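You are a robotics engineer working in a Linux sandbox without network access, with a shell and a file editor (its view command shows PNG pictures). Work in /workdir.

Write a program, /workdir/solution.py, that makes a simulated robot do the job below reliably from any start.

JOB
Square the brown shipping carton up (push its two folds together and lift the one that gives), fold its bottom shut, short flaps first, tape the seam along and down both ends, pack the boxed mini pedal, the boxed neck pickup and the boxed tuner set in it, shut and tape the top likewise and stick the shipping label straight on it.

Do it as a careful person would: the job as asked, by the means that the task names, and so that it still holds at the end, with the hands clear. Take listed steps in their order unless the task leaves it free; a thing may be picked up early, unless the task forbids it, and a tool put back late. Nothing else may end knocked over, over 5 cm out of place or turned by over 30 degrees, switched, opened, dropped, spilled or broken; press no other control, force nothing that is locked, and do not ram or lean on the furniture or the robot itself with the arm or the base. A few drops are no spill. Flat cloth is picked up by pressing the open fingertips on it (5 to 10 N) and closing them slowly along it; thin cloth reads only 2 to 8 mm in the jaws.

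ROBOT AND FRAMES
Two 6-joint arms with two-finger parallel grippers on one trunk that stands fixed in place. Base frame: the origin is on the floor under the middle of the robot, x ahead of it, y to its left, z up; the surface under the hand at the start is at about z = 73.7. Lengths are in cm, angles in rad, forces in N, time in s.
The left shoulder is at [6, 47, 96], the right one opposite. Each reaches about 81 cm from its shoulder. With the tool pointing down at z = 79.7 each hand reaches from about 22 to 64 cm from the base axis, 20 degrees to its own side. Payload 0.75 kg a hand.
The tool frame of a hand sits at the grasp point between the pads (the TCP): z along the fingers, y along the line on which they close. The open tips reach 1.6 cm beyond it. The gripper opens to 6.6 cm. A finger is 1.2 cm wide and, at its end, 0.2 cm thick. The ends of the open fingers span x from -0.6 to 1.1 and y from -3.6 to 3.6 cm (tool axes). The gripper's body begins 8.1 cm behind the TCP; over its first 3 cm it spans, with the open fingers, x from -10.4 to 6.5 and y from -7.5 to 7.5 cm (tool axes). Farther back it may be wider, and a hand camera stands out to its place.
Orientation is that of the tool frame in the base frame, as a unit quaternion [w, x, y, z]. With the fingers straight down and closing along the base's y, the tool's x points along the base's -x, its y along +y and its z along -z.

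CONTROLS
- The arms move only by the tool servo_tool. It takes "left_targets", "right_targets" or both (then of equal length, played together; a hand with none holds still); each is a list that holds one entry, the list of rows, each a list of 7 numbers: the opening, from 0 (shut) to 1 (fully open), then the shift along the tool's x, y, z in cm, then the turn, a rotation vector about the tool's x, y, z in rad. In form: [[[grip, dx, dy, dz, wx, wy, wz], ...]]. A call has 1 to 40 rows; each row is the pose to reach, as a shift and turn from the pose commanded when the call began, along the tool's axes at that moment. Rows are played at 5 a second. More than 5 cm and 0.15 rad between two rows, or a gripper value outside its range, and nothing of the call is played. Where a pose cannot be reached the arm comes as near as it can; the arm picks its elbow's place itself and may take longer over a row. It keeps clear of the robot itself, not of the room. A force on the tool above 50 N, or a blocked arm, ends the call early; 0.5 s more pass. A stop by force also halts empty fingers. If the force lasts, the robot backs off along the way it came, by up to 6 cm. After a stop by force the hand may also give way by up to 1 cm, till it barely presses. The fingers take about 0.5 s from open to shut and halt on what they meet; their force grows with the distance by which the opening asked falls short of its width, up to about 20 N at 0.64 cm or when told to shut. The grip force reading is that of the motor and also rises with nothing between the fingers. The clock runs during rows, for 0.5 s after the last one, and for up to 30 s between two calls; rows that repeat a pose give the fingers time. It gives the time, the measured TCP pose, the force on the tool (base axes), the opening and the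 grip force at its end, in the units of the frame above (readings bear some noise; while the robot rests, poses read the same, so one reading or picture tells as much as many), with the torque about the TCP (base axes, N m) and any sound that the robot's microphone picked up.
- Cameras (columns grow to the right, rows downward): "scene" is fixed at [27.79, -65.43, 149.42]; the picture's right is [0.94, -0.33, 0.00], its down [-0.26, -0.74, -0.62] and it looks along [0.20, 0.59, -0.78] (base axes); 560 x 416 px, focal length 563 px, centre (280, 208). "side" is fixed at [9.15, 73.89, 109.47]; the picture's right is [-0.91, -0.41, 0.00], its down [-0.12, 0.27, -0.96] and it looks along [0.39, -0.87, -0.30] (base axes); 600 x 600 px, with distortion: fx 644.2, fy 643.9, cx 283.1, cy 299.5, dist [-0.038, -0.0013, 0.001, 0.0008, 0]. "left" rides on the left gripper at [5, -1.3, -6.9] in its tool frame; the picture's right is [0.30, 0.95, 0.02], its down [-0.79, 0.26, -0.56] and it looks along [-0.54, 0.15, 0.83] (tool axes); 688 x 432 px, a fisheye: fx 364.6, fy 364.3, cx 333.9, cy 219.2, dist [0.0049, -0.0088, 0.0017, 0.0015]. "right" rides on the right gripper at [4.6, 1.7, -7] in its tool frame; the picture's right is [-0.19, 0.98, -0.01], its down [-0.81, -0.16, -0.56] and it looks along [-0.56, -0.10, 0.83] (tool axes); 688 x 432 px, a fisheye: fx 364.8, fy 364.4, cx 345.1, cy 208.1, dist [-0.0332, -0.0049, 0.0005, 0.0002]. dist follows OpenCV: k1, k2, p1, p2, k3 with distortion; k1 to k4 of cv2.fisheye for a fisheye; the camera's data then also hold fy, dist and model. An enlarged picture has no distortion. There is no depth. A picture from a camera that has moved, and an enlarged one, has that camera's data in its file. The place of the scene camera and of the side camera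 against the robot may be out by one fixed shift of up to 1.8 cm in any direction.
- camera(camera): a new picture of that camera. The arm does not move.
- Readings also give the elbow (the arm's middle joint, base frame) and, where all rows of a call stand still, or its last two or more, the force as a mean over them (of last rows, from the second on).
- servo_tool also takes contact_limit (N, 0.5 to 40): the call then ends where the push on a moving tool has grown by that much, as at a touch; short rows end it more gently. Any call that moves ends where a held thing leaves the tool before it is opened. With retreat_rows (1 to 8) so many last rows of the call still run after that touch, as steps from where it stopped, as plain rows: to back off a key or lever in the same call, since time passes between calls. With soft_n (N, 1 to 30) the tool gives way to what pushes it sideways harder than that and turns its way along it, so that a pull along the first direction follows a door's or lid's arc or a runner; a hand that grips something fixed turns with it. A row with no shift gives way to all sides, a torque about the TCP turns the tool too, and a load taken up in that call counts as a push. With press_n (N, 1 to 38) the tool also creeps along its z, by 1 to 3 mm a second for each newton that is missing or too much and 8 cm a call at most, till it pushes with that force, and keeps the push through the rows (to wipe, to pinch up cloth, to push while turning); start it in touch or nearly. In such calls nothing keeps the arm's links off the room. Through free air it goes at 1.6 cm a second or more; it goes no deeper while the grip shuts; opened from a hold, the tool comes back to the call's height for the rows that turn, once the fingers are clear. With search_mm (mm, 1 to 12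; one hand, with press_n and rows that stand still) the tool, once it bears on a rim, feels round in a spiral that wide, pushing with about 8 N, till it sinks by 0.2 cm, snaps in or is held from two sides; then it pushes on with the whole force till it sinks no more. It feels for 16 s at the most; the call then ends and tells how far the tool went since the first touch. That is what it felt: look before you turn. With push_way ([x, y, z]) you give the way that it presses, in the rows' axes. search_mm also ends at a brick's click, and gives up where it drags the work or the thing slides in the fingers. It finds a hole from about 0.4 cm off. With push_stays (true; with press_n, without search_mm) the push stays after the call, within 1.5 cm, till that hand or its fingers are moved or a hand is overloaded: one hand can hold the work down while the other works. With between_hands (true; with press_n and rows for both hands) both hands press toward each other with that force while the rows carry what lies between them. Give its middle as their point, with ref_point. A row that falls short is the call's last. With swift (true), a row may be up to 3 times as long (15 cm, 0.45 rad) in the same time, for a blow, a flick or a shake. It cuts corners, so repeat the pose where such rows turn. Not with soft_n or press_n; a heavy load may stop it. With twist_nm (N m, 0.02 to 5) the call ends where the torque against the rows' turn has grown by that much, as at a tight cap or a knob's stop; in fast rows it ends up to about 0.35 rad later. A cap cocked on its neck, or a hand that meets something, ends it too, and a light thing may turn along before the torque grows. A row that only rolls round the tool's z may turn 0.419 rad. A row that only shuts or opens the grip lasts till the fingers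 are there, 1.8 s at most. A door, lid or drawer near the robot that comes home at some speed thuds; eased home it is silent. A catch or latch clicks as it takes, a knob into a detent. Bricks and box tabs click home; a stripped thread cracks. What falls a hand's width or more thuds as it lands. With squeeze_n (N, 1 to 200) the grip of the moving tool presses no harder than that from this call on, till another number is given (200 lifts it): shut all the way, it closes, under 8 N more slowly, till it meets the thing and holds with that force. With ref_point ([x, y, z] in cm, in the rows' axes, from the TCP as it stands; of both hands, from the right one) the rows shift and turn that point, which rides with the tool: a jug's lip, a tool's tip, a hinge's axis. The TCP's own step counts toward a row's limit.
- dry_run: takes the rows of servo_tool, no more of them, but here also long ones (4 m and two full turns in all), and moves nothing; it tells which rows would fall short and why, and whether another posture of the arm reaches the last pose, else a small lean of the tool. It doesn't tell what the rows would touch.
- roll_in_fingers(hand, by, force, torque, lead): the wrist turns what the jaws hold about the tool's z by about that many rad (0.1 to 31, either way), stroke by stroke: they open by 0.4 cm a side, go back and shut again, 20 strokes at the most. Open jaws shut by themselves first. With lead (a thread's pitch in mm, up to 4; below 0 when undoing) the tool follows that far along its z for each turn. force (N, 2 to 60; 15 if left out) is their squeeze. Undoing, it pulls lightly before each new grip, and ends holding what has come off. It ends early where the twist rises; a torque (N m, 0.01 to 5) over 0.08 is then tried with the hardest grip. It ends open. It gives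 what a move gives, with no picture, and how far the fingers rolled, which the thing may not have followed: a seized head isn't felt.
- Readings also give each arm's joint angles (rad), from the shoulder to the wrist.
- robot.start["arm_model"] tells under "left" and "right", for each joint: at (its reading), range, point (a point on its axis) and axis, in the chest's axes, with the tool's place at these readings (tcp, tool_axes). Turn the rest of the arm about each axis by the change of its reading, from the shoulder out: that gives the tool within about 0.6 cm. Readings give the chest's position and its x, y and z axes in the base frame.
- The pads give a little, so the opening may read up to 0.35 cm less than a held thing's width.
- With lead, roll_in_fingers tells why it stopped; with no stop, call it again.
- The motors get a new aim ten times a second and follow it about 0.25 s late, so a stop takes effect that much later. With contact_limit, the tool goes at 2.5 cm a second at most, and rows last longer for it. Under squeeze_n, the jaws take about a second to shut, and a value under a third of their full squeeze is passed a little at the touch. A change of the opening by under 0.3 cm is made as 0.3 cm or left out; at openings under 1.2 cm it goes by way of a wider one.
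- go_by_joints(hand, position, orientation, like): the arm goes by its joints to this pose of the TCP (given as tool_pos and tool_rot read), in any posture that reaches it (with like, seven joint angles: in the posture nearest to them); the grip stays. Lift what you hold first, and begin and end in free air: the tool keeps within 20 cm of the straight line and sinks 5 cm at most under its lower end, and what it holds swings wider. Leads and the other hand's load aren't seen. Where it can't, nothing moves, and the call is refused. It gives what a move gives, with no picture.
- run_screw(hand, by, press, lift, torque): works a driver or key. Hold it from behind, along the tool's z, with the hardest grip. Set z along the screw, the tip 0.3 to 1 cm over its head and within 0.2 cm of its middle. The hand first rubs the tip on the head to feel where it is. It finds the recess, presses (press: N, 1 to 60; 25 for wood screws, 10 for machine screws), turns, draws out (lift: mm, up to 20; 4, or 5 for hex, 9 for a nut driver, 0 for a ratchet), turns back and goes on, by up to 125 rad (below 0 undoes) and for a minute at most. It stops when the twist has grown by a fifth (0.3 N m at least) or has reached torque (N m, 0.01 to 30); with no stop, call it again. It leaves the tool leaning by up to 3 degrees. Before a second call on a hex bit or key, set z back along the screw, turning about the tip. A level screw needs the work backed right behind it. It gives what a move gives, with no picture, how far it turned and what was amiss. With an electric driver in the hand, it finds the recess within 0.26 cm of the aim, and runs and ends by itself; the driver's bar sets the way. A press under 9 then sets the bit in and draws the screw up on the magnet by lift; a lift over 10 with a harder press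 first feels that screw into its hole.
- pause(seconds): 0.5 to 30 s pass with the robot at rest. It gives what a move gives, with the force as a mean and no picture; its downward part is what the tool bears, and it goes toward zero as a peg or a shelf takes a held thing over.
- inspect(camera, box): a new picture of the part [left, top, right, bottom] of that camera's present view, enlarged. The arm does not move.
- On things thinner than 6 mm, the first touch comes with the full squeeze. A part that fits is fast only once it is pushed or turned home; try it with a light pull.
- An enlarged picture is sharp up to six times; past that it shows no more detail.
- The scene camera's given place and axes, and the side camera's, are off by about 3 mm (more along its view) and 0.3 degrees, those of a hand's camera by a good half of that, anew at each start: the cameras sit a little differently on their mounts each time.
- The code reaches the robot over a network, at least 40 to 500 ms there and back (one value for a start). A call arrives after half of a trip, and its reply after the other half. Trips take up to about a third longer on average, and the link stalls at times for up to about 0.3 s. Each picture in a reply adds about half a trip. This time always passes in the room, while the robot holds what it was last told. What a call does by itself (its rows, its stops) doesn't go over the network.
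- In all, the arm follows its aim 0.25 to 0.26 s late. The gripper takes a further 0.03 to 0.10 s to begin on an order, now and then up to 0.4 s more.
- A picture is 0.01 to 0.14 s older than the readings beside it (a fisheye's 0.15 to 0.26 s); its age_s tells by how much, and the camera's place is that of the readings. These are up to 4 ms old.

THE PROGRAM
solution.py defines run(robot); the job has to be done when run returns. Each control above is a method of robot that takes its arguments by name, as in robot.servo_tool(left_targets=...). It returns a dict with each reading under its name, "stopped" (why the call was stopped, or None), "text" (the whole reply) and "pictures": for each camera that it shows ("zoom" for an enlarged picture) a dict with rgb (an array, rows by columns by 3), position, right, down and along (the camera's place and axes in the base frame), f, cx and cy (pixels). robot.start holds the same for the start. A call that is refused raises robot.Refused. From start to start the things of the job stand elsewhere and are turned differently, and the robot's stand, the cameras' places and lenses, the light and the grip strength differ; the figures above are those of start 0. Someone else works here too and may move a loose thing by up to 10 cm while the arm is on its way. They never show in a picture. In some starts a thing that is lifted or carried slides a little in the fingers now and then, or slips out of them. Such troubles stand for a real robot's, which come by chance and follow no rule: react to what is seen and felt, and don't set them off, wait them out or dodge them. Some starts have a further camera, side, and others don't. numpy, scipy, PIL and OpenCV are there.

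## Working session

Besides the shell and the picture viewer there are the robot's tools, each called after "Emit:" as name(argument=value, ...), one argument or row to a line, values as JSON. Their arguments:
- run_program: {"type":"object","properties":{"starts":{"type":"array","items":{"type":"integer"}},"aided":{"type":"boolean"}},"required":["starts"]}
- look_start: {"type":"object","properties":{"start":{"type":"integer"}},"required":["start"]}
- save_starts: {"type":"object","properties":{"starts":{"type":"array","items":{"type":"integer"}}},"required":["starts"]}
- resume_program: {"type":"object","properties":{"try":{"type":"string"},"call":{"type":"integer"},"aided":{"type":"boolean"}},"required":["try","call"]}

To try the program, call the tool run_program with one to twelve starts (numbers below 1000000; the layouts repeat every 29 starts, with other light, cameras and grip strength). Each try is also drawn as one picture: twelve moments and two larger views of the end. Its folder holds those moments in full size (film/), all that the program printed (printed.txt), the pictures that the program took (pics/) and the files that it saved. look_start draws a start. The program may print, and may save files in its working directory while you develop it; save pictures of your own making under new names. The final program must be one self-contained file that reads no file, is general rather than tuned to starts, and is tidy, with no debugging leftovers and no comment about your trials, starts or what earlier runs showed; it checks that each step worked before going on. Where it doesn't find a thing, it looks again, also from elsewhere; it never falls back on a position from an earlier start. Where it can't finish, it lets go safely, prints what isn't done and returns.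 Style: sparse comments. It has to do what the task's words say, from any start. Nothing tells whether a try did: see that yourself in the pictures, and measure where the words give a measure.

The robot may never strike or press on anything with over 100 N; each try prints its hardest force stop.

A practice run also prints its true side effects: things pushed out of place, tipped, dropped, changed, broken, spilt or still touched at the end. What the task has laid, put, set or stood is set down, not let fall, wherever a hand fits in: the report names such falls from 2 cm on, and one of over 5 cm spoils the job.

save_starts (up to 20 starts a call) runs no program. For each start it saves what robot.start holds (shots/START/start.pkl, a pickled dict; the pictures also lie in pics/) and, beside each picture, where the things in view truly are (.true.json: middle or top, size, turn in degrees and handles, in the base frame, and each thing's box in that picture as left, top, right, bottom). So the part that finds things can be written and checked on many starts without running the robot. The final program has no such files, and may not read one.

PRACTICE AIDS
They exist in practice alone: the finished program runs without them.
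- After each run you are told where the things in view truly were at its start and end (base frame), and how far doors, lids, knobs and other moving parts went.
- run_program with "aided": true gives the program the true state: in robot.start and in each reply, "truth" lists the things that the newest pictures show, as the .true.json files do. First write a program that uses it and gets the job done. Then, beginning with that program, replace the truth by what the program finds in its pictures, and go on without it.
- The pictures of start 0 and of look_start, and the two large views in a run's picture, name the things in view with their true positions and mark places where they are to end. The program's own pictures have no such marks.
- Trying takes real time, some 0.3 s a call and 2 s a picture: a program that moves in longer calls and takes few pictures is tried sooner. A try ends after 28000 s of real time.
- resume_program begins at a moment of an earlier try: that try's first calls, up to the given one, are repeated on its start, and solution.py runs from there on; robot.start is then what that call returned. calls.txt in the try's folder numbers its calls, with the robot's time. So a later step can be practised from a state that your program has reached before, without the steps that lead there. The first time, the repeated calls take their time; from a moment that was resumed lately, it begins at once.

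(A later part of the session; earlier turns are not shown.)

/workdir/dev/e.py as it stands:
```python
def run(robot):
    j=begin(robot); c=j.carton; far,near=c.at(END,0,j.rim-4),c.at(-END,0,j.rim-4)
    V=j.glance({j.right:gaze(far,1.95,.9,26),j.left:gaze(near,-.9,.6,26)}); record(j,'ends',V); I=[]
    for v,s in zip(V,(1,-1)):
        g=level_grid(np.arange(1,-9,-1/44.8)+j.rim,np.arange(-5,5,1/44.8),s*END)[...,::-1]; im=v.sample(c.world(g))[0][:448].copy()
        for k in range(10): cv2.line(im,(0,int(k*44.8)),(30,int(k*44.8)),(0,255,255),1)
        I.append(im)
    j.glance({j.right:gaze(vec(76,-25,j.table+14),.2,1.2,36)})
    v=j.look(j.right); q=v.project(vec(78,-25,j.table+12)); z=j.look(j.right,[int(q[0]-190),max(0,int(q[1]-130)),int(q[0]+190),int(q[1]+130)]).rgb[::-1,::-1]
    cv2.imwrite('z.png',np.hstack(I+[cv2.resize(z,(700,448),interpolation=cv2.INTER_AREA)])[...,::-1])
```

```bash
cd /workdir && cat src/e_bench.py && cat dev/hook.py && cat mk.py && cat out.sh
```

```text
# ---------------------------------------------------------------- the bench

def outline(x0, x1, y0, y1, step=1.0):
    return np.concatenate([np.linspace(a, b, int(norm(b - a) / step) + 2) for a, b in ring(rectangle(x0, x1, y0, y1))])


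GUN_OUTLINE = np.concatenate([outline(-15.4, -2, -3, -0.5), outline(-2, 9, -5, 6.3), outline(9, 15.4, -6.3, 0)])
FEEDER_OUTLINE = outline(-5, 8.5, -6, 6)
HAND = np.concatenate([outline(x0, x1, -y, y, 2.5) + z * UP for x0, x1, y, z in (
    (-0.6, 1.1, 3.6, 1.6), (-1.8, 2, 4.6, -1.6), (-3, 3, 5.6, -4.9), (4, 6.2, 2.5, -7.4), (4, 6.2, 2.5, -9.4),
    (-2, 2, 7.5, -7.7), (-12.2, 0, 2.3, -9.7), (-12.2, 3, 2.3, -14), (-3, 3, 3, -20))])


def gaps_to(frame, size, points):
    """The distances, seen from above, between a box and some points."""
    return norm(np.maximum(np.abs(frame.local(points)[..., :2]) - size[:2] / 2, 0))


def hand_room(goal, blocks):
    """The least distance between the hand and some blocks, each a frame on the bench and a size."""
    points = goal.frame.world(HAND)
    return min((np.abs(frame.local(points)) - size * (0.5, 0.5, 1)).max(1).min() for frame, size in blocks)


class Bench:
    """Finds the things by looking, and leads the hands over them."""

    SURVEY = [((28, 16, 110), 0, 0), ((40, 16, 106), -1.3, 0), ((46, 30, 104), -1.7, -0.05), ((38, 34, 94), -1.5, 0.7),
              ((30, 34, 108), -0.8, 0.15), ((26, 46, 108), 0, 0.1), ((36, 26, 104), 0.9, -0.1), ((42, 15, 100), 0, -0.1)]

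    def __init__(self, robot):
        self.body = Body(robot)
        self.left, self.right = self.arms = self.body.arms
        self.move, self.look = self.body.move, self.body.look
        self.table = 74.0
        self.boxes, self.sizes = {}, {}
        self.carton, self.posture, self.skew, self.flaps = None, None, 0.0, OPEN
        self.gun = self.label = self.edge = self.clutter = None

    @property
    def rim(self):
        return self.posture.rim

    def spot(self, xy, yaw=0.0, height=0.0):
        return Frame(vec(*xy[:2], self.table + height), Rz(yaw))

    def between(self, a, b, u):
        return self.spot(a.p + u * (b.p - a.p), a.yaw + u * wrap(b.yaw - a.yaw))

    def both(self, goal):
        return {arm: goal(arm.side) for arm in self.arms}

    def follow(self, steps, speed, **options):
        return self.move({arm: [step[arm] for step in steps] for arm in steps[0]}, speed, **options)

    def safe_height(self, arm, tool):
        """How high the tool has to be for the hand and its load to clear what stands under them."""
        points = tool.world(np.r_[HAND, arm.load])
        ground = np.full(len(points), FEEDER[2] + 2)
        if self.posture:
            corners = self.posture.shape(level(np.zeros(4)), self.skew, self.flaps).lines[:, 0]
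            low, high, local = corners.min(0) - 2.5, corners.max(0) + 2.5, self.carton.local(points)
            ground[((local > low) & (local < high))[:, :2].all(1)] = high[2]
        return tool.p[2] + (self.table + ground - points[:, 2]).max()

    def travel(self, goals, hold=0):
        """Takes each arm up as far as needed, across and down to its goal."""
        for _ in range(2):
            heights = {arm: max(self.safe_height(arm, Frame(*arm.pose(arm.between(arm.aim, goal, u, True))))
                                for u in np.linspace(0, 1, 13)) for arm, goal in goals.items()}
            low = {arm: arm.aim.above(heights[arm]) for arm in goals if arm.aim.p[2] < heights[arm] - 0.3}
            routes = {arm: [goal.above(heights[arm]), goal] for arm, goal in goals.items()}
            if (not low or self.move(low)) and self.move(routes, 20.0, swing=True, hold=hold):
                return
        raise Failed("an arm was held up on its way")

    def glance(self, goals):
        self.travel({arm: goal.above(self.safe_height(arm, goal.frame)) for arm, goal in goals.items()}, hold=2)
        return [self.look(arm) for arm in goals]

    def look_round(self, arms, shift=(0, 0, 0)):
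        return [view for p, azimuth, tilt in self.SURVEY for view in self.glance(
            {arm: Goal(vec(1, arm.side, 1) * np.add(p, shift), pointing(arm.side * azimuth, tilt), 1.0) for arm in arms})]

    def look_at(self, arm, target, turns, distance):
        """Pictures of a point from the arm's own side, turned aside by each of the angles."""
        tilt = 0.3 + np.clip(0.035 * (norm(target - arm.shoulder) - 56), 0, 0.7)
        return [view for turn in turns
                for view in self.glance({arm: gaze(target, arm.bearing(target) + turn, tilt, distance)})]

    def survey(self):
        """Calibrates the arms and finds everything."""
        for arm in self.arms:
            self.body.jump(arm, arm.solve(arm.aim.p + UP, DOWN))
        views = []
        for shift in ((0, 0, 0), (4, 6, 3), (-3, -3, -4)):
            views += self.look_round(self.arms, shift) + [self.look("scene")]
            if calibrate(self.body, views, self.table + 2) > 0.3 and self.take_stock(views[-17:-1]):
                return
        raise Failed("not all things of the job were found")

    def take_stock(self, views):
        left, right = own = [[view for view in views if view.arm is arm] for arm in self.arms]
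        self.left.white, self.right.white = map(white_point, own)
        boxes = {name: find_box(left, name, self.table, 1) for name in BOXES}
        flat = find(views, FLAT_SHAPE, self.spot((42, -6)), 19, 0.6, 1)
        label = find(left, FEEDER_SHAPE, self.spot((56, 20), 0, FEEDER[2]), 19, 0.9, 1)
        gun = find_gun(right, self.table, 1)
        found = [flat, label, gun, *boxes.values()]
        if min(sighting.support for sighting in found) < 0.17:
            return False
        self.carton, self.label, self.gun = flat.frame, label.frame, gun.frame
        for name, box in boxes.items():
            self.boxes[name], self.sizes[name] = box.frame, box.details
        heights = [0, FEEDER[2] + 0.05, 3.05] + [size[2] / 2 for size in self.sizes.values()]
        self.table = np.median([sighting.frame.p[2] - height for sighting, height in zip(found, heights)])
        self.edge = find(views, EDGE_SHAPE, self.spot((23, 0)), 12, 0.3).frame
        self.clutter = clutter(left, self.table)
        for frame, size in [(self.spot(self.carton.at(0, -8.5, 0), self.carton.yaw), vec(27, 41))] + [
                (self.boxes[name], self.sizes[name]) for name in BOXES]:
            self.clutter = self.clutter[gaps_to(frame, size, self.clutter) > 1.8]
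        return True

    def search(self, what, arm, target, finder):
        """Looks where a thing was last seen, then from farther off, then all round."""
        for look in (lambda: self.look_at(arm, target, (0,), 28), lambda: self.look_at(arm, target, (-0.5, 0.4), 38),
                     lambda: self.look_round([arm])):
            sighting = finder(look())
            if sighting.support > 0.25:
                return sighting
        raise Failed(f"the {what} was not found")

    def confirm(self, what, arm, hover, shape, frame):
        """Goes close to a thing and checks from there that it has not been moved; gives its frame."""
        self.travel({arm: hover}, hold=2)
        sighting = find([self.look(arm)], shape, frame, 0.8, 0.0)
        if sighting.support < 0.14 or norm(sighting.frame.p - frame.p) > 1.2:
            raise Failed(f"the {what} is not where it was")
        return sighting.frame

    def see_box(self, name):
        _, self.boxes[name], self.sizes[name] = self.search(
            name, self.left, self.boxes[name].p, lambda views: find_box(views, name, self.table))

    def see_gun(self):
        self.gun = self.search("tape gun", self.right, self.gun.world(HANDLE),
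                               lambda views: find_gun(views, self.table)).frame

    def see_label(self):
        self.label = self.search("label", self.left, self.label.p,
                                 lambda views: find(views, FEEDER_SHAPE, self.label, 12, 0.6)).frame

    def see_flat(self):
        for azimuth, tilt, distance in ((1.2, 0.45, 32), (0.6, 0.3, 40), (1.5, 0.7, 44)):
            views = self.glance(self.both(lambda s: gaze(self.carton.at(0, 10 * s - 8.5, 0), -s * azimuth, tilt, distance)))
            sighting = find(views, FLAT_SHAPE, self.carton, 12, 0.6)
            if sighting.support > 0.15:
                self.carton = self.spot(sighting.frame.p, sighting.frame.yaw)
                return self.carton
        raise Failed("the flat carton was not found")

    def see_carton(self, *states):
        """Tells which state the erected carton is in, each a posture, flap angles and a rough yaw; gives the pictures."""
        views = []
        for stations, reach in ((((0.9, 0.55, 46), (1.35, 0.85, 50)), 12), (((1.6, 0.6, 46), (0.5, 0.3, 40)), 24)):
            target = self.carton.at(0, 0, 8)
            for azimuth, tilt, distance in stations:
                views += self.glance(self.both(lambda s: gaze(target, -s * azimuth, tilt, distance)))
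            sighting = best(find_carton(views, posture, flaps, self.spot(target, yaw), reach)
                            for posture, flaps, yaw in states)
            if sighting.support > 0.13:
                _, self.carton, (self.posture, self.skew, self.flaps) = sighting
                return views
        raise Failed("the carton was not found")

    def see_held(self, what, arm, views, shape, held, play):
        """Where a thing sits in the hand; play is how much it can twist between the pads."""
        sighting = find_held(views, shape, arm.now.frame, held, play)
        if sighting.support < 0.22:
            raise Failed(f"the {what} was not seen in the hand")
        return sighting.frame


import pickle, zlib, time, builtins, traceback
np.set_printoptions(precision=2,suppress=True,linewidth=200)
_f=open('out.txt','w')
def print(*a):
    _f.write(' '.join(str(x) for x in a).replace('np.float64','')+'\n'); _f.flush()
T={}; MARKS={}
class Cnt:
    def __init__(s,r,n): s._r=r; s.n=n; s.Refused=r.Refused; s.start=r.start; s.last=r.start; s.see(r.start)
    def see(s,r):
        for t in r.get('truth',[]): T[t['name'].replace('brown shipping carton ','')]=t
    def __getattr__(s,k):
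        f=getattr(s._r,k)
        def g(**kw):
            s.n+=1
            try: r=f(**kw)
            except s.Refused as e: print('  REFUSED',k,str(e)[:200]); raise
            s.see(r)
            if 'clock' in r and 'left_tool_pos' in r:
                s.last=r
                extra=[l[:170] for l in r['text'].split('\n') if not l.startswith(('left_','right_','clock','chest','left joints','right joints','stops so far','hardest','stopped','heard: rip'))]
                if extra: print('  !',s.n,extra)
                if r['stopped']: print('  STOP',s.n,r['stopped'][15:85])
            return r
        return g
_between=Arm.between; _clip=[0]
def between(s,a,b,u,swing):
    if u==1:
        d=s.shortfall(b.p,b.R,s.bend)
        if d>.3 and b.grip!=1.0 and _clip[0]!=ROB.n: _clip[0]=ROB.n; print('  CLIP',ROB.n,s.name,round(d,1),s.solve(b.p,b.R,s.bend))
        assert d<7
    return _between(s,a,b,u,swing)
Arm.between=between
class _P(pickle.Pickler):
    def persistent_id(s,o):
        if o is ROB: return 'ROB'
        if isinstance(o,type) and globals().get(o.__name__) is o and o.__module__==Arm.__module__: return o.__name__
class _U(pickle.Unpickler):
    def persistent_load(s,k): return globals().get(k)
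def dumps(o):
    import io; f=io.BytesIO(); _P(f).dump(o); return zlib.compress(f.getvalue(),1)
def loads(b):
    import io; return _U(io.BytesIO(zlib.decompress(b))).load()
def mark(job,tag=''):
    MARKS[ROB.n]=dumps((job,T)); pickle.dump(MARKS,open('cl.pkl','wb')); print('== mark',tag,ROB.n,'t',ROB.last.get('clock'))
def begin(robot):
    global ROB
    ROB=Cnt(robot,RES['n'] if RES else 0)
    if RES:
        job,t=loads(bytes.fromhex(RES['s'])); T.update({**t,**T}); return job
def ctruth(tag=''):
    c=T.get('brown shipping carton',{})
    print(tag,'carton',c.get('centre'),c.get('yaw'),c.get('tilt'),' '.join(''.join(w[0] for w in n.split())+'=%g'%round(t['now']) for n,t in sorted(T.items()) if abs(t.get('now',0))>1.9 and n not in('back wall','right wall')))
def ef(b): return ' '.join(f"{a.name[0]} lag={a.lag.round(1)} F={a.force.round()}" for a in b.arms)
def t_table(): return T['brown shipping carton']['foot_top_z'][0] if 'boxed mini pedal' not in T else T['boxed mini pedal']['foot_top_z'][0]
def t_flat(z):
    c=T['brown shipping carton']; return Frame(vec(*c['centre'][:2],z),Rz(rad(c['yaw']+90)))
def t_stand(z):
    f,k,l,r=[vec(*T[n]['centre']) for n in('brown shipping carton','back wall','left wall','right wall')]
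    return Frame(vec(*((f+k)/2)[:2],z),Rz(np.arctan2(*(r-l)[1::-1])))
def t_gun(ref):
    g=T['red tape gun']; c=vec(*g['centre']); u=unit(vec(-9.35,-1.8,0)); w=unit(vec(*g['handles'][0])-c)
    R=rot(np.arange(0,6.283,.003)[:,None]*w)@rot(unit(np.cross(u,w)+1e-9)*np.arccos(np.clip(u@w,-1,1)))
    e=(np.degrees(np.arccos(np.clip(R[:,2,2],-1,1)))-g['tilt'])**2+wrap(np.degrees(np.arctan2(R[:,1,0],R[:,0,0]))-g['yaw'],360)**2*(1-R[:,2,0]**2)+.002*np.degrees(norm(rotvec(R.transpose(0,2,1)@ref)))**2
    return Frame(c,R[e.argmin()])
DATA=[]
def record(j,kind,views):
    views=[copy(v) for v in views]
    for v in views: v.maps={}
    pickle.dump(dumps(dict(kind=kind,views=views,arms=j.arms,prior={k:getattr(j,k,None) for k in('carton','boxes','gun','held_gun','label','posture','flaps')},T=T,table=j.table,n=ROB.n)),open('d_%03d_%s.pkl'%(ROB.n,kind),'wb'))
def t_box(n,z):
    t=T['boxed '+n]; return Frame(vec(*t['centre']),Rz(rad(t['yaw'])))
def btruth(j):
    c=t_stand(j.table); c=j.spot(c.p,wrap(c.yaw+PI/2,PI)-PI/2)
    print(*[(n[:4],c.local(t_box(n,0).p).round(1).tolist(),round(np.degrees(wrap(t_box(n,0).yaw-c.yaw,PI/2))),T['boxed '+n]['tilt']) for n in BOXES])
ZS=[]
def zoom(j,cam,p,r):
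    v=j.look(cam); c=v.project(p); s=r/norm(p-v.p)*v.focal[0]; h,w=v.rgb.shape[:2]
    z=j.look(cam,[int(max(0,c[0]-s*1.4)),int(max(0,c[1]-s)),int(min(w,c[0]+s*1.4)),int(min(h,c[1]+s))]).rgb
    ZS.append(cv2.resize(z if cam=='scene' else z[::-1,::-1],(392,280),interpolation=cv2.INTER_AREA)); L=ZS+[0*ZS[0]]*(-len(ZS)%4)
    cv2.imwrite('z.png',np.vstack([np.hstack(L[i:i+4]) for i in range(0,len(L),4)])[...,::-1])
def trace(j):
    f=Body.play
    def play(s,*a,**k):
        r=f(s,*a,**k); c=T['brown shipping carton']
        if TR[0]: print(ROB.n,c['centre'],c['yaw'],c['tilt'],' '.join(''.join(w[0] for w in n.split())+'=%g'%round(t['now']) for n,t in sorted(T.items()) if abs(t.get('now',0))>4 and n not in('back wall','right wall')),*[a.lag.round(1) for a in s.arms])
        return r
    Body.play=play
TR=[1]

def t_label(): t=T['shipping label']; return Frame(vec(*t['centre']),Rz(rad(t['yaw']+90)))
LAST=[]; SUP=[]
def after(cls,name):
    def deco(g):
        f=getattr(cls,name)
        def w(s,*a,**k):
            r=f(s,*a,**k)
            try: g(s,r,*a)
            except KeyError: pass
            return r
        w.__name__=name; setattr(cls,name,w)
    return deco
def spy(name):
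    f=globals()[name]
    def w(*a,**k):
        r=f(*a,**k); SUP.append(round(float(getattr(r,'support',r)),2)); return r
    globals()[name]=w
for _k in('find','find_carton','find_held','calibrate'): spy(_k)
def sup(n=2): r=sorted(SUP)[::-1][:n]; SUP.clear(); return r
def err(f,t,per=PI): return '%s %.1f'%((f.p-t.p).round(1),np.degrees(wrap(f.yaw-t.yaw,per)))
@after(Body,'look')
def _(s,r,*a): LAST.append(r); del LAST[:-18]
@after(Bench,'take_stock')
def _(j,r,V):
    record(j,'survey',V); print('stock',r,SUP[0],SUP[-1]); sup()
    if r: print('  edge',j.edge.p.round(),round(j.edge.yaw,2)); print('  table',round(j.table-t_table(),2),err(j.carton,t_flat(j.table)),*[err(j.boxes[n],t_box(n,0)) for n in BOXES])
@after(Bench,'see_box')
def _(j,r,n): print(' see',ROB.n,n,sup(),j.boxes[n].p.round(),round(j.boxes[n].yaw,1),T and err(j.boxes[n],t_box(n,0)))
@after(Bench,'see_gun')
def _(j,r): print(' see gun',ROB.n,sup(),T and err(j.gun,t_gun(np.eye(3))))
@after(Bench,'see_label')
def _(j,r): print(' see label',ROB.n,sup(),T and err(j.label,t_label()))
@after(Bench,'see_flat')
def _(j,r): print(' see flat',ROB.n,sup(),r.p.round(),T and err(r,t_flat(j.table)))
@after(Bench,'confirm')
def _(j,r,w,a,h,s,f): print(' confirm',sup(),err(r,f))
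@after(Bench,'see_held')
def _(j,r,w,a,V,s,h,p):
    print(' held',sup(),(r.p-h.p).round(1),rotvec(r.R@h.R.T))
    if 'gun' in w: print('   roller err',t_gun(a.now.R@r.R).local(a.now.frame.then(r).world(ROLLER))-ROLLER)
@after(Bench,'see_carton')
def _(j,V,*a):
    k={LYING:'lying',INVERTED:'inv',ON_END:'end',UPRIGHT:'up'}[j.posture]; e=' bottom flap' if k=='inv' else ' top flap'
    if len(a)==1 and a[0][1] is SHUT: record(j,'shut',V)
    print(' see',k,ROB.n,sup(),j.carton.p[:2].round(1),round(j.carton.yaw,2),np.round(j.flaps),round(np.degrees(j.skew),1),T and ([round(T[q+e]['now']) for q in('left','back','right','front')],err(j.carton,(t_flat if k=='lying' else t_stand)(j.table))))
@after(Job,'taped')
def _(j,r): print(' taped',r,sup())
@after(Job,'pack')
def _(j,r): btruth(j)
_wd=Job.withdraw
def withdraw(j): record(j,'fail',LAST[-4:]); print('   at',ROB.n,sup(3),ef(j.body),[a.gap for a in j.arms]); FAILS.append(1); assert len(FAILS)<=MAXFAIL; _wd(j)
Job.withdraw=withdraw; FAILS=[]; MAXFAIL=5
TP=[]; PEEK=[0]
def tape_report(j,top,s):
    h=j.body.heard; j.body.heard=''; n=j.right.now; t=''
    if PEEK[0] and T and s[2] not in(.85,.65) and (s[0]>0 or s[0]<-10): j.look(j.right); t='/%.1f'%top.local(t_gun(n.R@j.held_gun.R).world(ROLLER))[1]
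    TP.append('%.1f'%top.local(n.frame.world(j.right.contact))[1]+t+'r'*('rip' in h)+'S'*('snap' in h))
@after(Job,'tape')
def _(j,r): print(' tape',*TP); TP.clear()
Job.see_held_label=lambda j:(j.move({j.right:Goal()},hold=1),record(j,'heldlabel',[j.look(j.right),j.look(j.left),j.look('scene')]))
def go(robot,last=99):
  try:
    j=begin(robot) or Job(ROB); k0=getattr(j,'k',0)
    for k,(name,f) in list(enumerate(j.steps()))[k0:last+1]: f(); j.k=k+1; mark(j,name)
    if last>9:
        j.see_carton((UPRIGHT,SHUT,j.TAPING_YAW)); j.rest()
        if T: c=t_stand(j.table); c=j.spot(c.p,wrap(c.yaw,PI)); l=t_label(); print('label',c.local(l.p),round(np.degrees(l.yaw-c.yaw),1))
  except Exception: print(traceback.format_exc()[-420:]); record(j,'fail',LAST[-4:])

@after(Job,'crease')
def _(j,r,*a): print(' crease',r,[round(norm(a.push),1) for a in j.arms])
import sys,pickle,glob,os
res=None
src=''.join(open(f).read() for f in sorted(glob.glob('src/*.py')))
if sys.argv[1:]==['final']: open('solution.py','w').write(src.rstrip()+'\n'); sys.exit()
if len(sys.argv)>2:
    a=sys.argv[1]; d=glob.glob('runs/%03d_*'%int(a) if a.isdigit() else 'runs/'+a)[0]; n=int(sys.argv[2])
    cl=pickle.load(open(d+'/cl.pkl','rb')); res={'n':n,'s':cl[n].hex()}
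open('solution.py','w').write('RES=%r\n'%res+src+open('dev/hook.py').read()+open('dev/e.py').read())
#!/bin/bash
D=$(ls -d runs/* | tail -1); N=$(basename $D | cut -d_ -f1)
for d in runs/${N}_*; do echo "# $d"; cut -c1-${2:-170} $d/out.txt | head -${1:-45}; done
```

```bash
cd /workdir && sed -n 296,385p src/f_job.py; cat src/b_robot.py
```

```text
                self.follow([self.folds(self.between(flat, place, u), 2, 5) for u in np.linspace(0, 1, 4)], 6.0)
                self.carton, flat, most = place, place, 640 / (place.p[0] - 6 + 29 * abs(place.yaw))
                steps = ((9, 7), (9, 13), (11, most), (20, 9), (35, 6))
                if (all(self.move(self.folds(flat, *step), 3.5) and self.span() > 38.6 for step in steps)
                        and self.span() < 40.2):
                    return flat
                self.follow([self.folds(flat, 6, 4), self.folds(flat, 2, 3)], 5.0)
            self.move(self.folds(flat, 2, slack=1.5), 4.0)
        raise Failed("the carton would not open")

    def erect(self):
        """Opens the carton and bends the tube past square, so that it stays when it springs back."""
        flat = self.open_tube()
        home = self.spot((36, max(self.gun.world(GUN_OUTLINE)[:, 1].max() + 17, -17)))
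        self.follow([self.folds(flat, angle, 6) for angle in (45, 55)]
                    + [self.folds(home, angle, 6) for angle in (55, 68, 80, 93)], 6.0)

        def corner(angle, force):
            return self.poke(self.right, home, -LONG / 2 - SHORT * np.cos(rad(angle)),
                             BOARD + SHORT * np.sin(rad(angle)), (0, -force), 0.45)

        self.move({self.right: corner(96, 15)}, 4.0)
        self.move({self.left: [self.poke(self.left, home, y, z, tilt=0.76)
                               for y, z in ((12.7, 0.6), (15, 8), (28, 16))]}, 10.0)
        self.move({self.right: [corner(*step) for step in ((103, 14), (111, 12), (120, 10), (128, 9), (135, 9))]},
                  6.0, hold=25)
        self.move({self.right: [corner(angle, 5) for angle in (130, 118, 106, 95, 87)]}, 6.0)
        self.move({self.right: [self.poke(self.right, home, y, z, tilt=0.55) for y, z in ((-13.5, 19.5), (-20, 24))]}, 8.0)
        self.carton, self.posture = home, LYING

    def square_up(self):
        def stands():
            self.see_carton((LYING, OPEN, 0), (INVERTED, OPEN, -PI / 2))
            return self.posture == INVERTED

        self.achieve(self.erect)
        self.see_carton((LYING, OPEN, 0))
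        self.achieve(self.stand_up, stands)

    # ------------------------------------------------------------ turning the carton

    def clasp(self, frame, roll, half, force=0.0):
        """Goals for two open hands that hold the carton between their fingertips, which grip only if set square."""
        tilt = PI / 2 - 0.12 * np.cos(roll)
        return self.both(lambda s: tip_at(frame.at(0, s * half, 0), frame.R @ Ry(roll) @ pointing(-s * PI / 2, tilt),
                                          0.7, -s * force * frame.R[:, 1]))

    def carry_carton(self, route, half):
        """Clasps the carton and takes it along a route of frames, midway between the hands, and rolls."""
        self.travel(self.clasp(*route[0], half + 3))
        self.follow([self.clasp(*route[0], half + gap, force) for gap, force in ((0.3, 0), (0, 7))], 6.0)
        for part, speed in ((route[1:-1], 8.0), (route[-1:], 4.0)):
            if abs(self.span() - 2 * half) > 1.2 or not self.follow([self.clasp(*step, half, 7) for step in part], speed):
                raise Failed("the hands did not hold the carton")
        self.move({arm: [Goal(push=NO_PUSH), Goal(arm.aim.p - 3 * arm.aim.R[:, 2])] for arm in self.arms}, 6.0)

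    def tumble(self, start, end, half, rolls):
        """Gives the carton a quarter turn just above the bench."""
        route = []
        for u in np.linspace(0, 1, 7):
            height = (vec(start.p[2], end.p[2]) - self.table) @ vec(np.cos(u * PI / 2), np.sin(u * PI / 2))
            frame = self.between(start, end, u)
            route.append((self.spot(frame.p, frame.yaw, height + 1.8), np.interp(u, [0, 1], rolls)))
        self.carry_carton([(start, rolls[0]), *route, (end, rolls[1])], half)

    def stand_up(self):
        """Stands the lying tube on its top flaps."""
        self.tumble(self.spot(self.carton.p, self.carton.yaw, SIDE + 2),
                    self.spot(self.HOME + (2, 0), 0, FLAP + WALL / 2), END, (0, PI / 2))
        self.carton, self.posture, self.flaps = self.spot(self.HOME, -PI / 2), INVERTED, OPEN

    def quarter_turn(self):
        """Turns the carton from its top flaps onto an end, or from there onto its taped bottom."""
        if self.posture == INVERTED:
            self.tumble(self.spot(self.carton.p, self.carton.yaw, 14.5), self.spot(self.HOME - (3, 0), 0, END),
                        SIDE, (PI / 2, 0))
            self.carton, self.posture, self.flaps = self.spot(self.HOME - (7.5, 0)), ON_END, OPEN
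        else:
            self.tumble(self.spot(self.carton.at(9.45, 0, 0), self.carton.yaw, 14), self.spot(self.HOME - (3, 0), 0, 9.45),
                        SIDE, (PI / 2, 0))
            self.carton, self.posture = self.spot(self.HOME), UPRIGHT

    def turn_over(self):
        def upright():
            self.see_carton((INVERTED, SHUT, 0), (ON_END, OPEN, 0), (UPRIGHT, OPEN, 0))
            return self.posture == UPRIGHT

        self.achieve(self.quarter_turn, upright, tries=5)

    def swivel(self, target):
# ---------------------------------------------------------------- arms

class Goal(namedtuple("Goal", "p R grip push", defaults=(None,) * 4)):
    """A tool pose, an opening and a force to exert; what is left out stays as it is."""

    @property
    def frame(self):
        return Frame(self.p, self.R)

    def shifted(self, by):
        return self._replace(p=self.p + by)

    def above(self, height):
        return self._replace(p=vec(*self.p[:2], max(self.p[2], height)), push=NO_PUSH)


def tip_at(p, R, grip=None, push=NO_PUSH, tip=TIP):
    return Goal(p - R @ tip, R, grip, push)


def gaze(target, azimuth, tilt, distance):
    """A goal from which the hand's camera sees the target past the open fingers."""
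    R = pointing(azimuth, tilt - 0.35)
    return Goal(target - R @ (vec(4.8, 0, -7) + distance * Ry(-0.35) @ UP), R, 1.0, NO_PUSH)


class Arm:
    """Kinematics of one arm, with its calibration and a model of its soft joints."""

    LOW = vec(-3.054, -1.815, 0.035, -3.054, -1.832, -3.054) + 0.02
    HIGH = vec(3.054, 1.221, 3.106, 3.054, 2.199, 3.054) - 0.02
    UPPER, FORE, HAND = vec(5.955, 0, 30), 30.0, 20.0
    FLANGE = Ry(PI / 2)
    FRICTION = vec(1.7, 11.0, 7.5, 4.0, 4.0, 3.0) * 1e-3
    COMPLIANCE = vec(16.0, 4.2, 3.8, 8.5, 6.0, 80.0) * 1e-5
    SAG = np.array([[0, 0, 0], [49.7, 33.2, -2.5], [0, 29.6, 14.7], [0, 0, 33], [0, 0, 16], [0, 0, 0]]) * 1e-5

    def __init__(self, name):
        self.name = name
        self.side = 1 if name == "left" else -1
        self.shoulder = vec(6, 47 * self.side, 96)
        self.offset, self.shift, self.mount = np.zeros(6), np.zeros(3), np.zeros(6)
        self.way, self.bias = np.zeros(6), np.zeros(6)
        self.grip, self.push, self.white = 1.0, NO_PUSH, None
        self.unload()

    def unload(self):
        self.weight, self.balance, self.contact, self.load, self.origin = 0.0, np.zeros(3), TIP, np.zeros((0, 3)), None

    def links(self, q):
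        """Joint axes, a point on each axis, and the tool pose of the uncalibrated arm."""
        upper = Rz(q[0]) @ Ry(q[1])
        fore = upper @ Ry(q[2] - PI / 2)
        rolled = fore @ Rx(q[3])
        hand = rolled @ Ry(q[4])
        elbow = self.shoulder + upper @ self.UPPER
        wrist = elbow + self.FORE * fore[:, 0]
        axes = np.array([UP, upper[:, 1], upper[:, 1], fore[:, 0], rolled[:, 1], hand[:, 0]])
        points = np.array([self.shoulder, self.shoulder, elbow, wrist, wrist, wrist])
        return axes, points, wrist + self.HAND * hand[:, 0], hand @ Rx(q[5]) @ self.FLANGE

    def pose(self, q):
        p, R = self.links(q)[2:]
        return p + self.shift, R

    def solve(self, p, R, bend=1):
        """Joint angles for a true tool pose; bend is the sign of the wrist's pitch joint."""
        w = p - self.shift - self.HAND * R[:, 2] - self.shoulder
        upper, crank = norm(self.UPPER), np.arctan2(self.UPPER[0], self.UPPER[2])
        d = min(norm(w), upper + self.FORE - 0.1)
        q1 = np.arctan2(w[1], w[0])
        q2 = np.arctan2(norm(w[:2]), w[2]) - crank - np.arccos((upper**2 + d**2 - self.FORE**2) / (2 * upper * d))
        q3 = PI + crank - np.arccos((upper**2 + self.FORE**2 - d**2) / (2 * upper * self.FORE))
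        W = (Rz(q1) @ Ry(q2 + q3 - PI / 2)).T @ R @ self.FLANGE.T
        return vec(q1, q2, q3, np.arctan2(bend * W[1, 0], -bend * W[2, 0]),
                   bend * np.arccos(np.clip(W[0, 0], -1, 1)), np.arctan2(bend * W[0, 1], bend * W[0, 2]))

    def limited(self, q):
        return np.clip(q, self.LOW + self.offset, self.HIGH + self.offset)

    def shortfall(self, p, R, bend=1):
        got_p, got_R = self.pose(self.limited(self.solve(p, R, bend)))
        return norm(got_p - p) + self.HAND * norm(rotvec(got_R.T @ R))

    def ease(self, goal, rise=0.0):
        """How far the joints stay from their ends and from a straight wrist, at a goal and above it."""
        places = goal.p + np.linspace(0, rise, 4)[:, None] * UP
        q = np.array([self.solve(p, goal.R) for p in places])
        slack = (59.5 - norm(places - self.HAND * goal.R[:, 2] - self.shoulder)) / 10
        return min((q - self.LOW).min(), (self.HIGH - q).min(), q[:, 4].min() - 0.1, slack.min())

    def bearing(self, p):
        return np.arctan2(*(p - self.shoulder)[1::-1])

    def upright(self, p):
        """The most upright tool whose tips reach a point with ease."""
        tools = [pointing(self.bearing(p), tilt) for tilt in np.arange(0, 1.3, 0.02)]
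        return next((R for R in tools if norm(p - 21.6 * R[:, 2] - self.shoulder) < 57), tools[-1])

    def read(self, reply):
        mirror = vec(-self.side, 1, 1, -self.side, 1, -self.side)
        self.reading = np.delete(reply[self.name + "_joint angles"], 2) * mirror
        self.force = vec(*reply[self.name + "_contact_force"])
        self.gap = reply[self.name + "_finger_gap"]

    def adopt(self):
        """Takes the place where the arm stands as its aim, as the controller does after a stop."""
        self.sent = self.links(self.reading)[2:]
        self.q = self.reading + self.offset
        self.way, self.push = np.zeros(6), np.zeros(3)

    def command(self, q, push):
        """The pose to send so that the joints, despite sag and friction, come to q and push as asked."""
        self.way = np.clip(self.way + (q - self.q) / 0.002, -1, 1)
        self.q, self.push = q, push
        axes, points, p, R = self.links(q)
        levers = np.diff([points[1], points[2], points[3], p], axis=0)
        sag = (self.SAG * (axes @ np.cross(levers, UP).T)).sum(1)
        torque = (np.cross(axes, p + R @ self.contact - points) @ push
                  + np.cross(axes, p + R @ self.balance - points) @ UP * self.weight)
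        aim = q - self.offset + self.bias + sag + self.FRICTION * self.way + self.COMPLIANCE * torque
        return self.links(np.clip(aim, self.LOW, self.HIGH))[2:]

    @property
    def bend(self):
        return 1 if self.q[4] >= 0 else -1

    @property
    def aim(self):
        return Goal(*self.pose(self.q), self.grip, self.push)

    @property
    def now(self):
        return Goal(*self.pose(self.reading + self.offset))

    @property
    def tip(self):
        return self.now.p + self.now.R @ TIP

    @property
    def lag(self):
        return self.aim.p - self.now.p

    def between(self, a, b, u, swing):
        """Joint angles a fraction u of the way from goal a to goal b."""
        if swing:
            qa, qb = self.solve(a.p, a.R, self.bend), self.solve(b.p, b.R, self.bend)
            R = self.pose(qa + u * (qb - qa))[1]
        else:
            R = a.R @ rot(u * rotvec(a.R.T @ b.R))
        return self.limited(self.solve(a.p + u * (b.p - a.p), R, self.bend))

    def stride(self, qs):
        """The largest step of a joint path, as a share of what one row may do."""
        poses = [self.pose(q) for q in qs]
        turns = [norm(rotvec(a[1].T @ b[1])) for a, b in zip(poses, poses[1:])]
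        return max(max(turns) / 0.125, np.abs(np.diff(qs, axis=0)).max() / 0.2)


class Body:
    """Moves both arms in the calibrated frame and takes pictures."""

    def __init__(self, robot):
        self.robot = robot
        self.left, self.right = self.arms = Arm("left"), Arm("right")
        self.scene_error = np.zeros(6)
        self.heard = ""
        self.note(robot.start)
        for arm in self.arms:
            arm.adopt()

    def note(self, reply):
        for arm in self.arms:
            arm.read(reply)
        self.heard += " ".join(line for line in reply.get("text", "").split("\n") if line.startswith("heard"))
        return not reply.get("stopped") and "out of reach" not in reply.get("text", "")

    def jump(self, arm, q):
        """Goes by the joints, through free air; this also puts the record of the arm's aim right."""
        before = arm.q
        p, R = arm.command(q, np.zeros(3))
        x, y, z, w = Rotation.from_matrix(R).as_quat()
        like = np.insert((q - arm.offset) * vec(-arm.side, 1, 1, -arm.side, 1, -arm.side), 2, 0)
        try:
            done = self.note(self.robot.go_by_joints(hand=arm.name, position=p.tolist(),
                                                     orientation=vec(w, x, y, z).tolist(), like=like.tolist()))
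        except self.robot.Refused:
            arm.q = before
            return False
        arm.sent = p, R
        if not done:
            arm.adopt()
        return done

    def sweep(self, arm, q):
        """Turns the joints evenly to q, which can take the wrist through its straight position."""
        steps = 2 + int(np.abs(q - arm.q).max() / 0.07)
        self.play({arm: [(step, arm.grip, NO_PUSH) for step in np.linspace(arm.q, q, steps)]})
        if np.abs(arm.reading + arm.offset - q).max() > 0.4 and not self.jump(arm, q):
            arm.adopt()
            raise Failed(f"the {arm.name} wrist would not turn")

    def play(self, paths, hold=0, **options):
        """Plays equally long lists of (joint angles, grip, push), one for each moving arm."""
        rows = {arm: [(*arm.sent, arm.grip)] for arm in paths}
        for steps in zip(*paths.values()):
            ends = {arm: (rows[arm][-1], arm.command(q, push), grip) for arm, (q, grip, push) in zip(paths, steps)}
            parts = 1 + int(max(max(norm(b[0] - a[0]) / 4.9, norm(rotvec(a[1].T @ b[1])) / 0.148)
                                for a, b, _ in ends.values()))
            for arm, (a, b, grip) in ends.items():
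                rows[arm] += [(a[0] + u * (b[0] - a[0]), a[1] @ rot(u * rotvec(a[1].T @ b[1])), grip)
                              for u in np.arange(1, parts + 1) / parts]
        rows = {arm: r[1:] + r[-1:] * hold for arm, r in rows.items()}
        for first in range(0, max(map(len, rows.values())), 40):
            targets = {}
            for arm, r in rows.items():
                p0, R0 = arm.sent
                chunk = r[first:first + 40]
                targets[arm.name + "_targets"] = [[np.r_[grip, (p - p0) @ R0, rotvec(R0.T @ R)].tolist()
                                                   for p, R, grip in chunk]]
                arm.sent, arm.grip = chunk[-1][:2], chunk[-1][2]
            reply = self.robot.servo_tool(**targets, **options)
            if not self.note(reply):
                self.recover(rows)
                if "left the tool" in (reply["stopped"] or ""):
                    for arm in self.arms:
                        arm.unload()
                    raise Failed("a thing slipped out of the fingers")
                return False
        return True

    def recover(self, stopped):
        """A stop makes the controller drop both arms' aims; an arm that was only pressing presses on."""
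        pressing = {arm: [(arm.q, arm.grip, arm.push)] for arm in self.arms if arm not in stopped and arm.push.any()}
        for arm in self.arms:
            arm.adopt()
            self.jump(arm, arm.q)
        if pressing:
            self.play(pressing)

    def move(self, routes, speed=15.0, swing=False, hold=0, **options):
        """Leads each arm through its goals in straight lines. With swing, the wrist turns by its joints."""
        routes = {arm: [r] if isinstance(r, Goal) else r for arm, r in routes.items()}
        here = {arm: arm.aim for arm in routes}
        paths = {arm: [] for arm in routes}
        for k in range(max(map(len, routes.values()))):
            there = {arm: Goal(*(old if new is None else new for old, new in zip(here[arm], r[min(k, len(r) - 1)])))
                     for arm, r in routes.items()}
            n = 1 + int(max(max(norm(there[a].p - here[a].p) * 5 / speed, norm(there[a].push - here[a].push) / 3)
                            for a in routes) - 1e-6)
            for _ in range(3):
                us = np.linspace(0, 1, n + 1)
                qs = {a: [a.between(here[a], there[a], u, swing) for u in us] for a in routes}
                excess = max(a.stride(qs[a]) for a in routes)
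                if excess <= 1:
                    break
                n = min(int(n * excess) + 1, 80)
            for a in routes:
                paths[a] += [(q, there[a].grip, here[a].push + u * (there[a].push - here[a].push))
                             for q, u in zip(qs[a][1:], us[1:])]
            here = there
        return self.play(paths, hold, **options)

    def look(self, camera, box=None):
        """A calibrated picture from the scene camera or from an arm's camera."""
        name = getattr(camera, "name", camera)
        reply = self.robot.camera(camera=name) if box is None else self.robot.inspect(camera=name, box=box)
        view = View(reply["pictures"][name if box is None else "zoom"], None if camera == "scene" else camera)
        view.place(self.scene_error)
        return view
```

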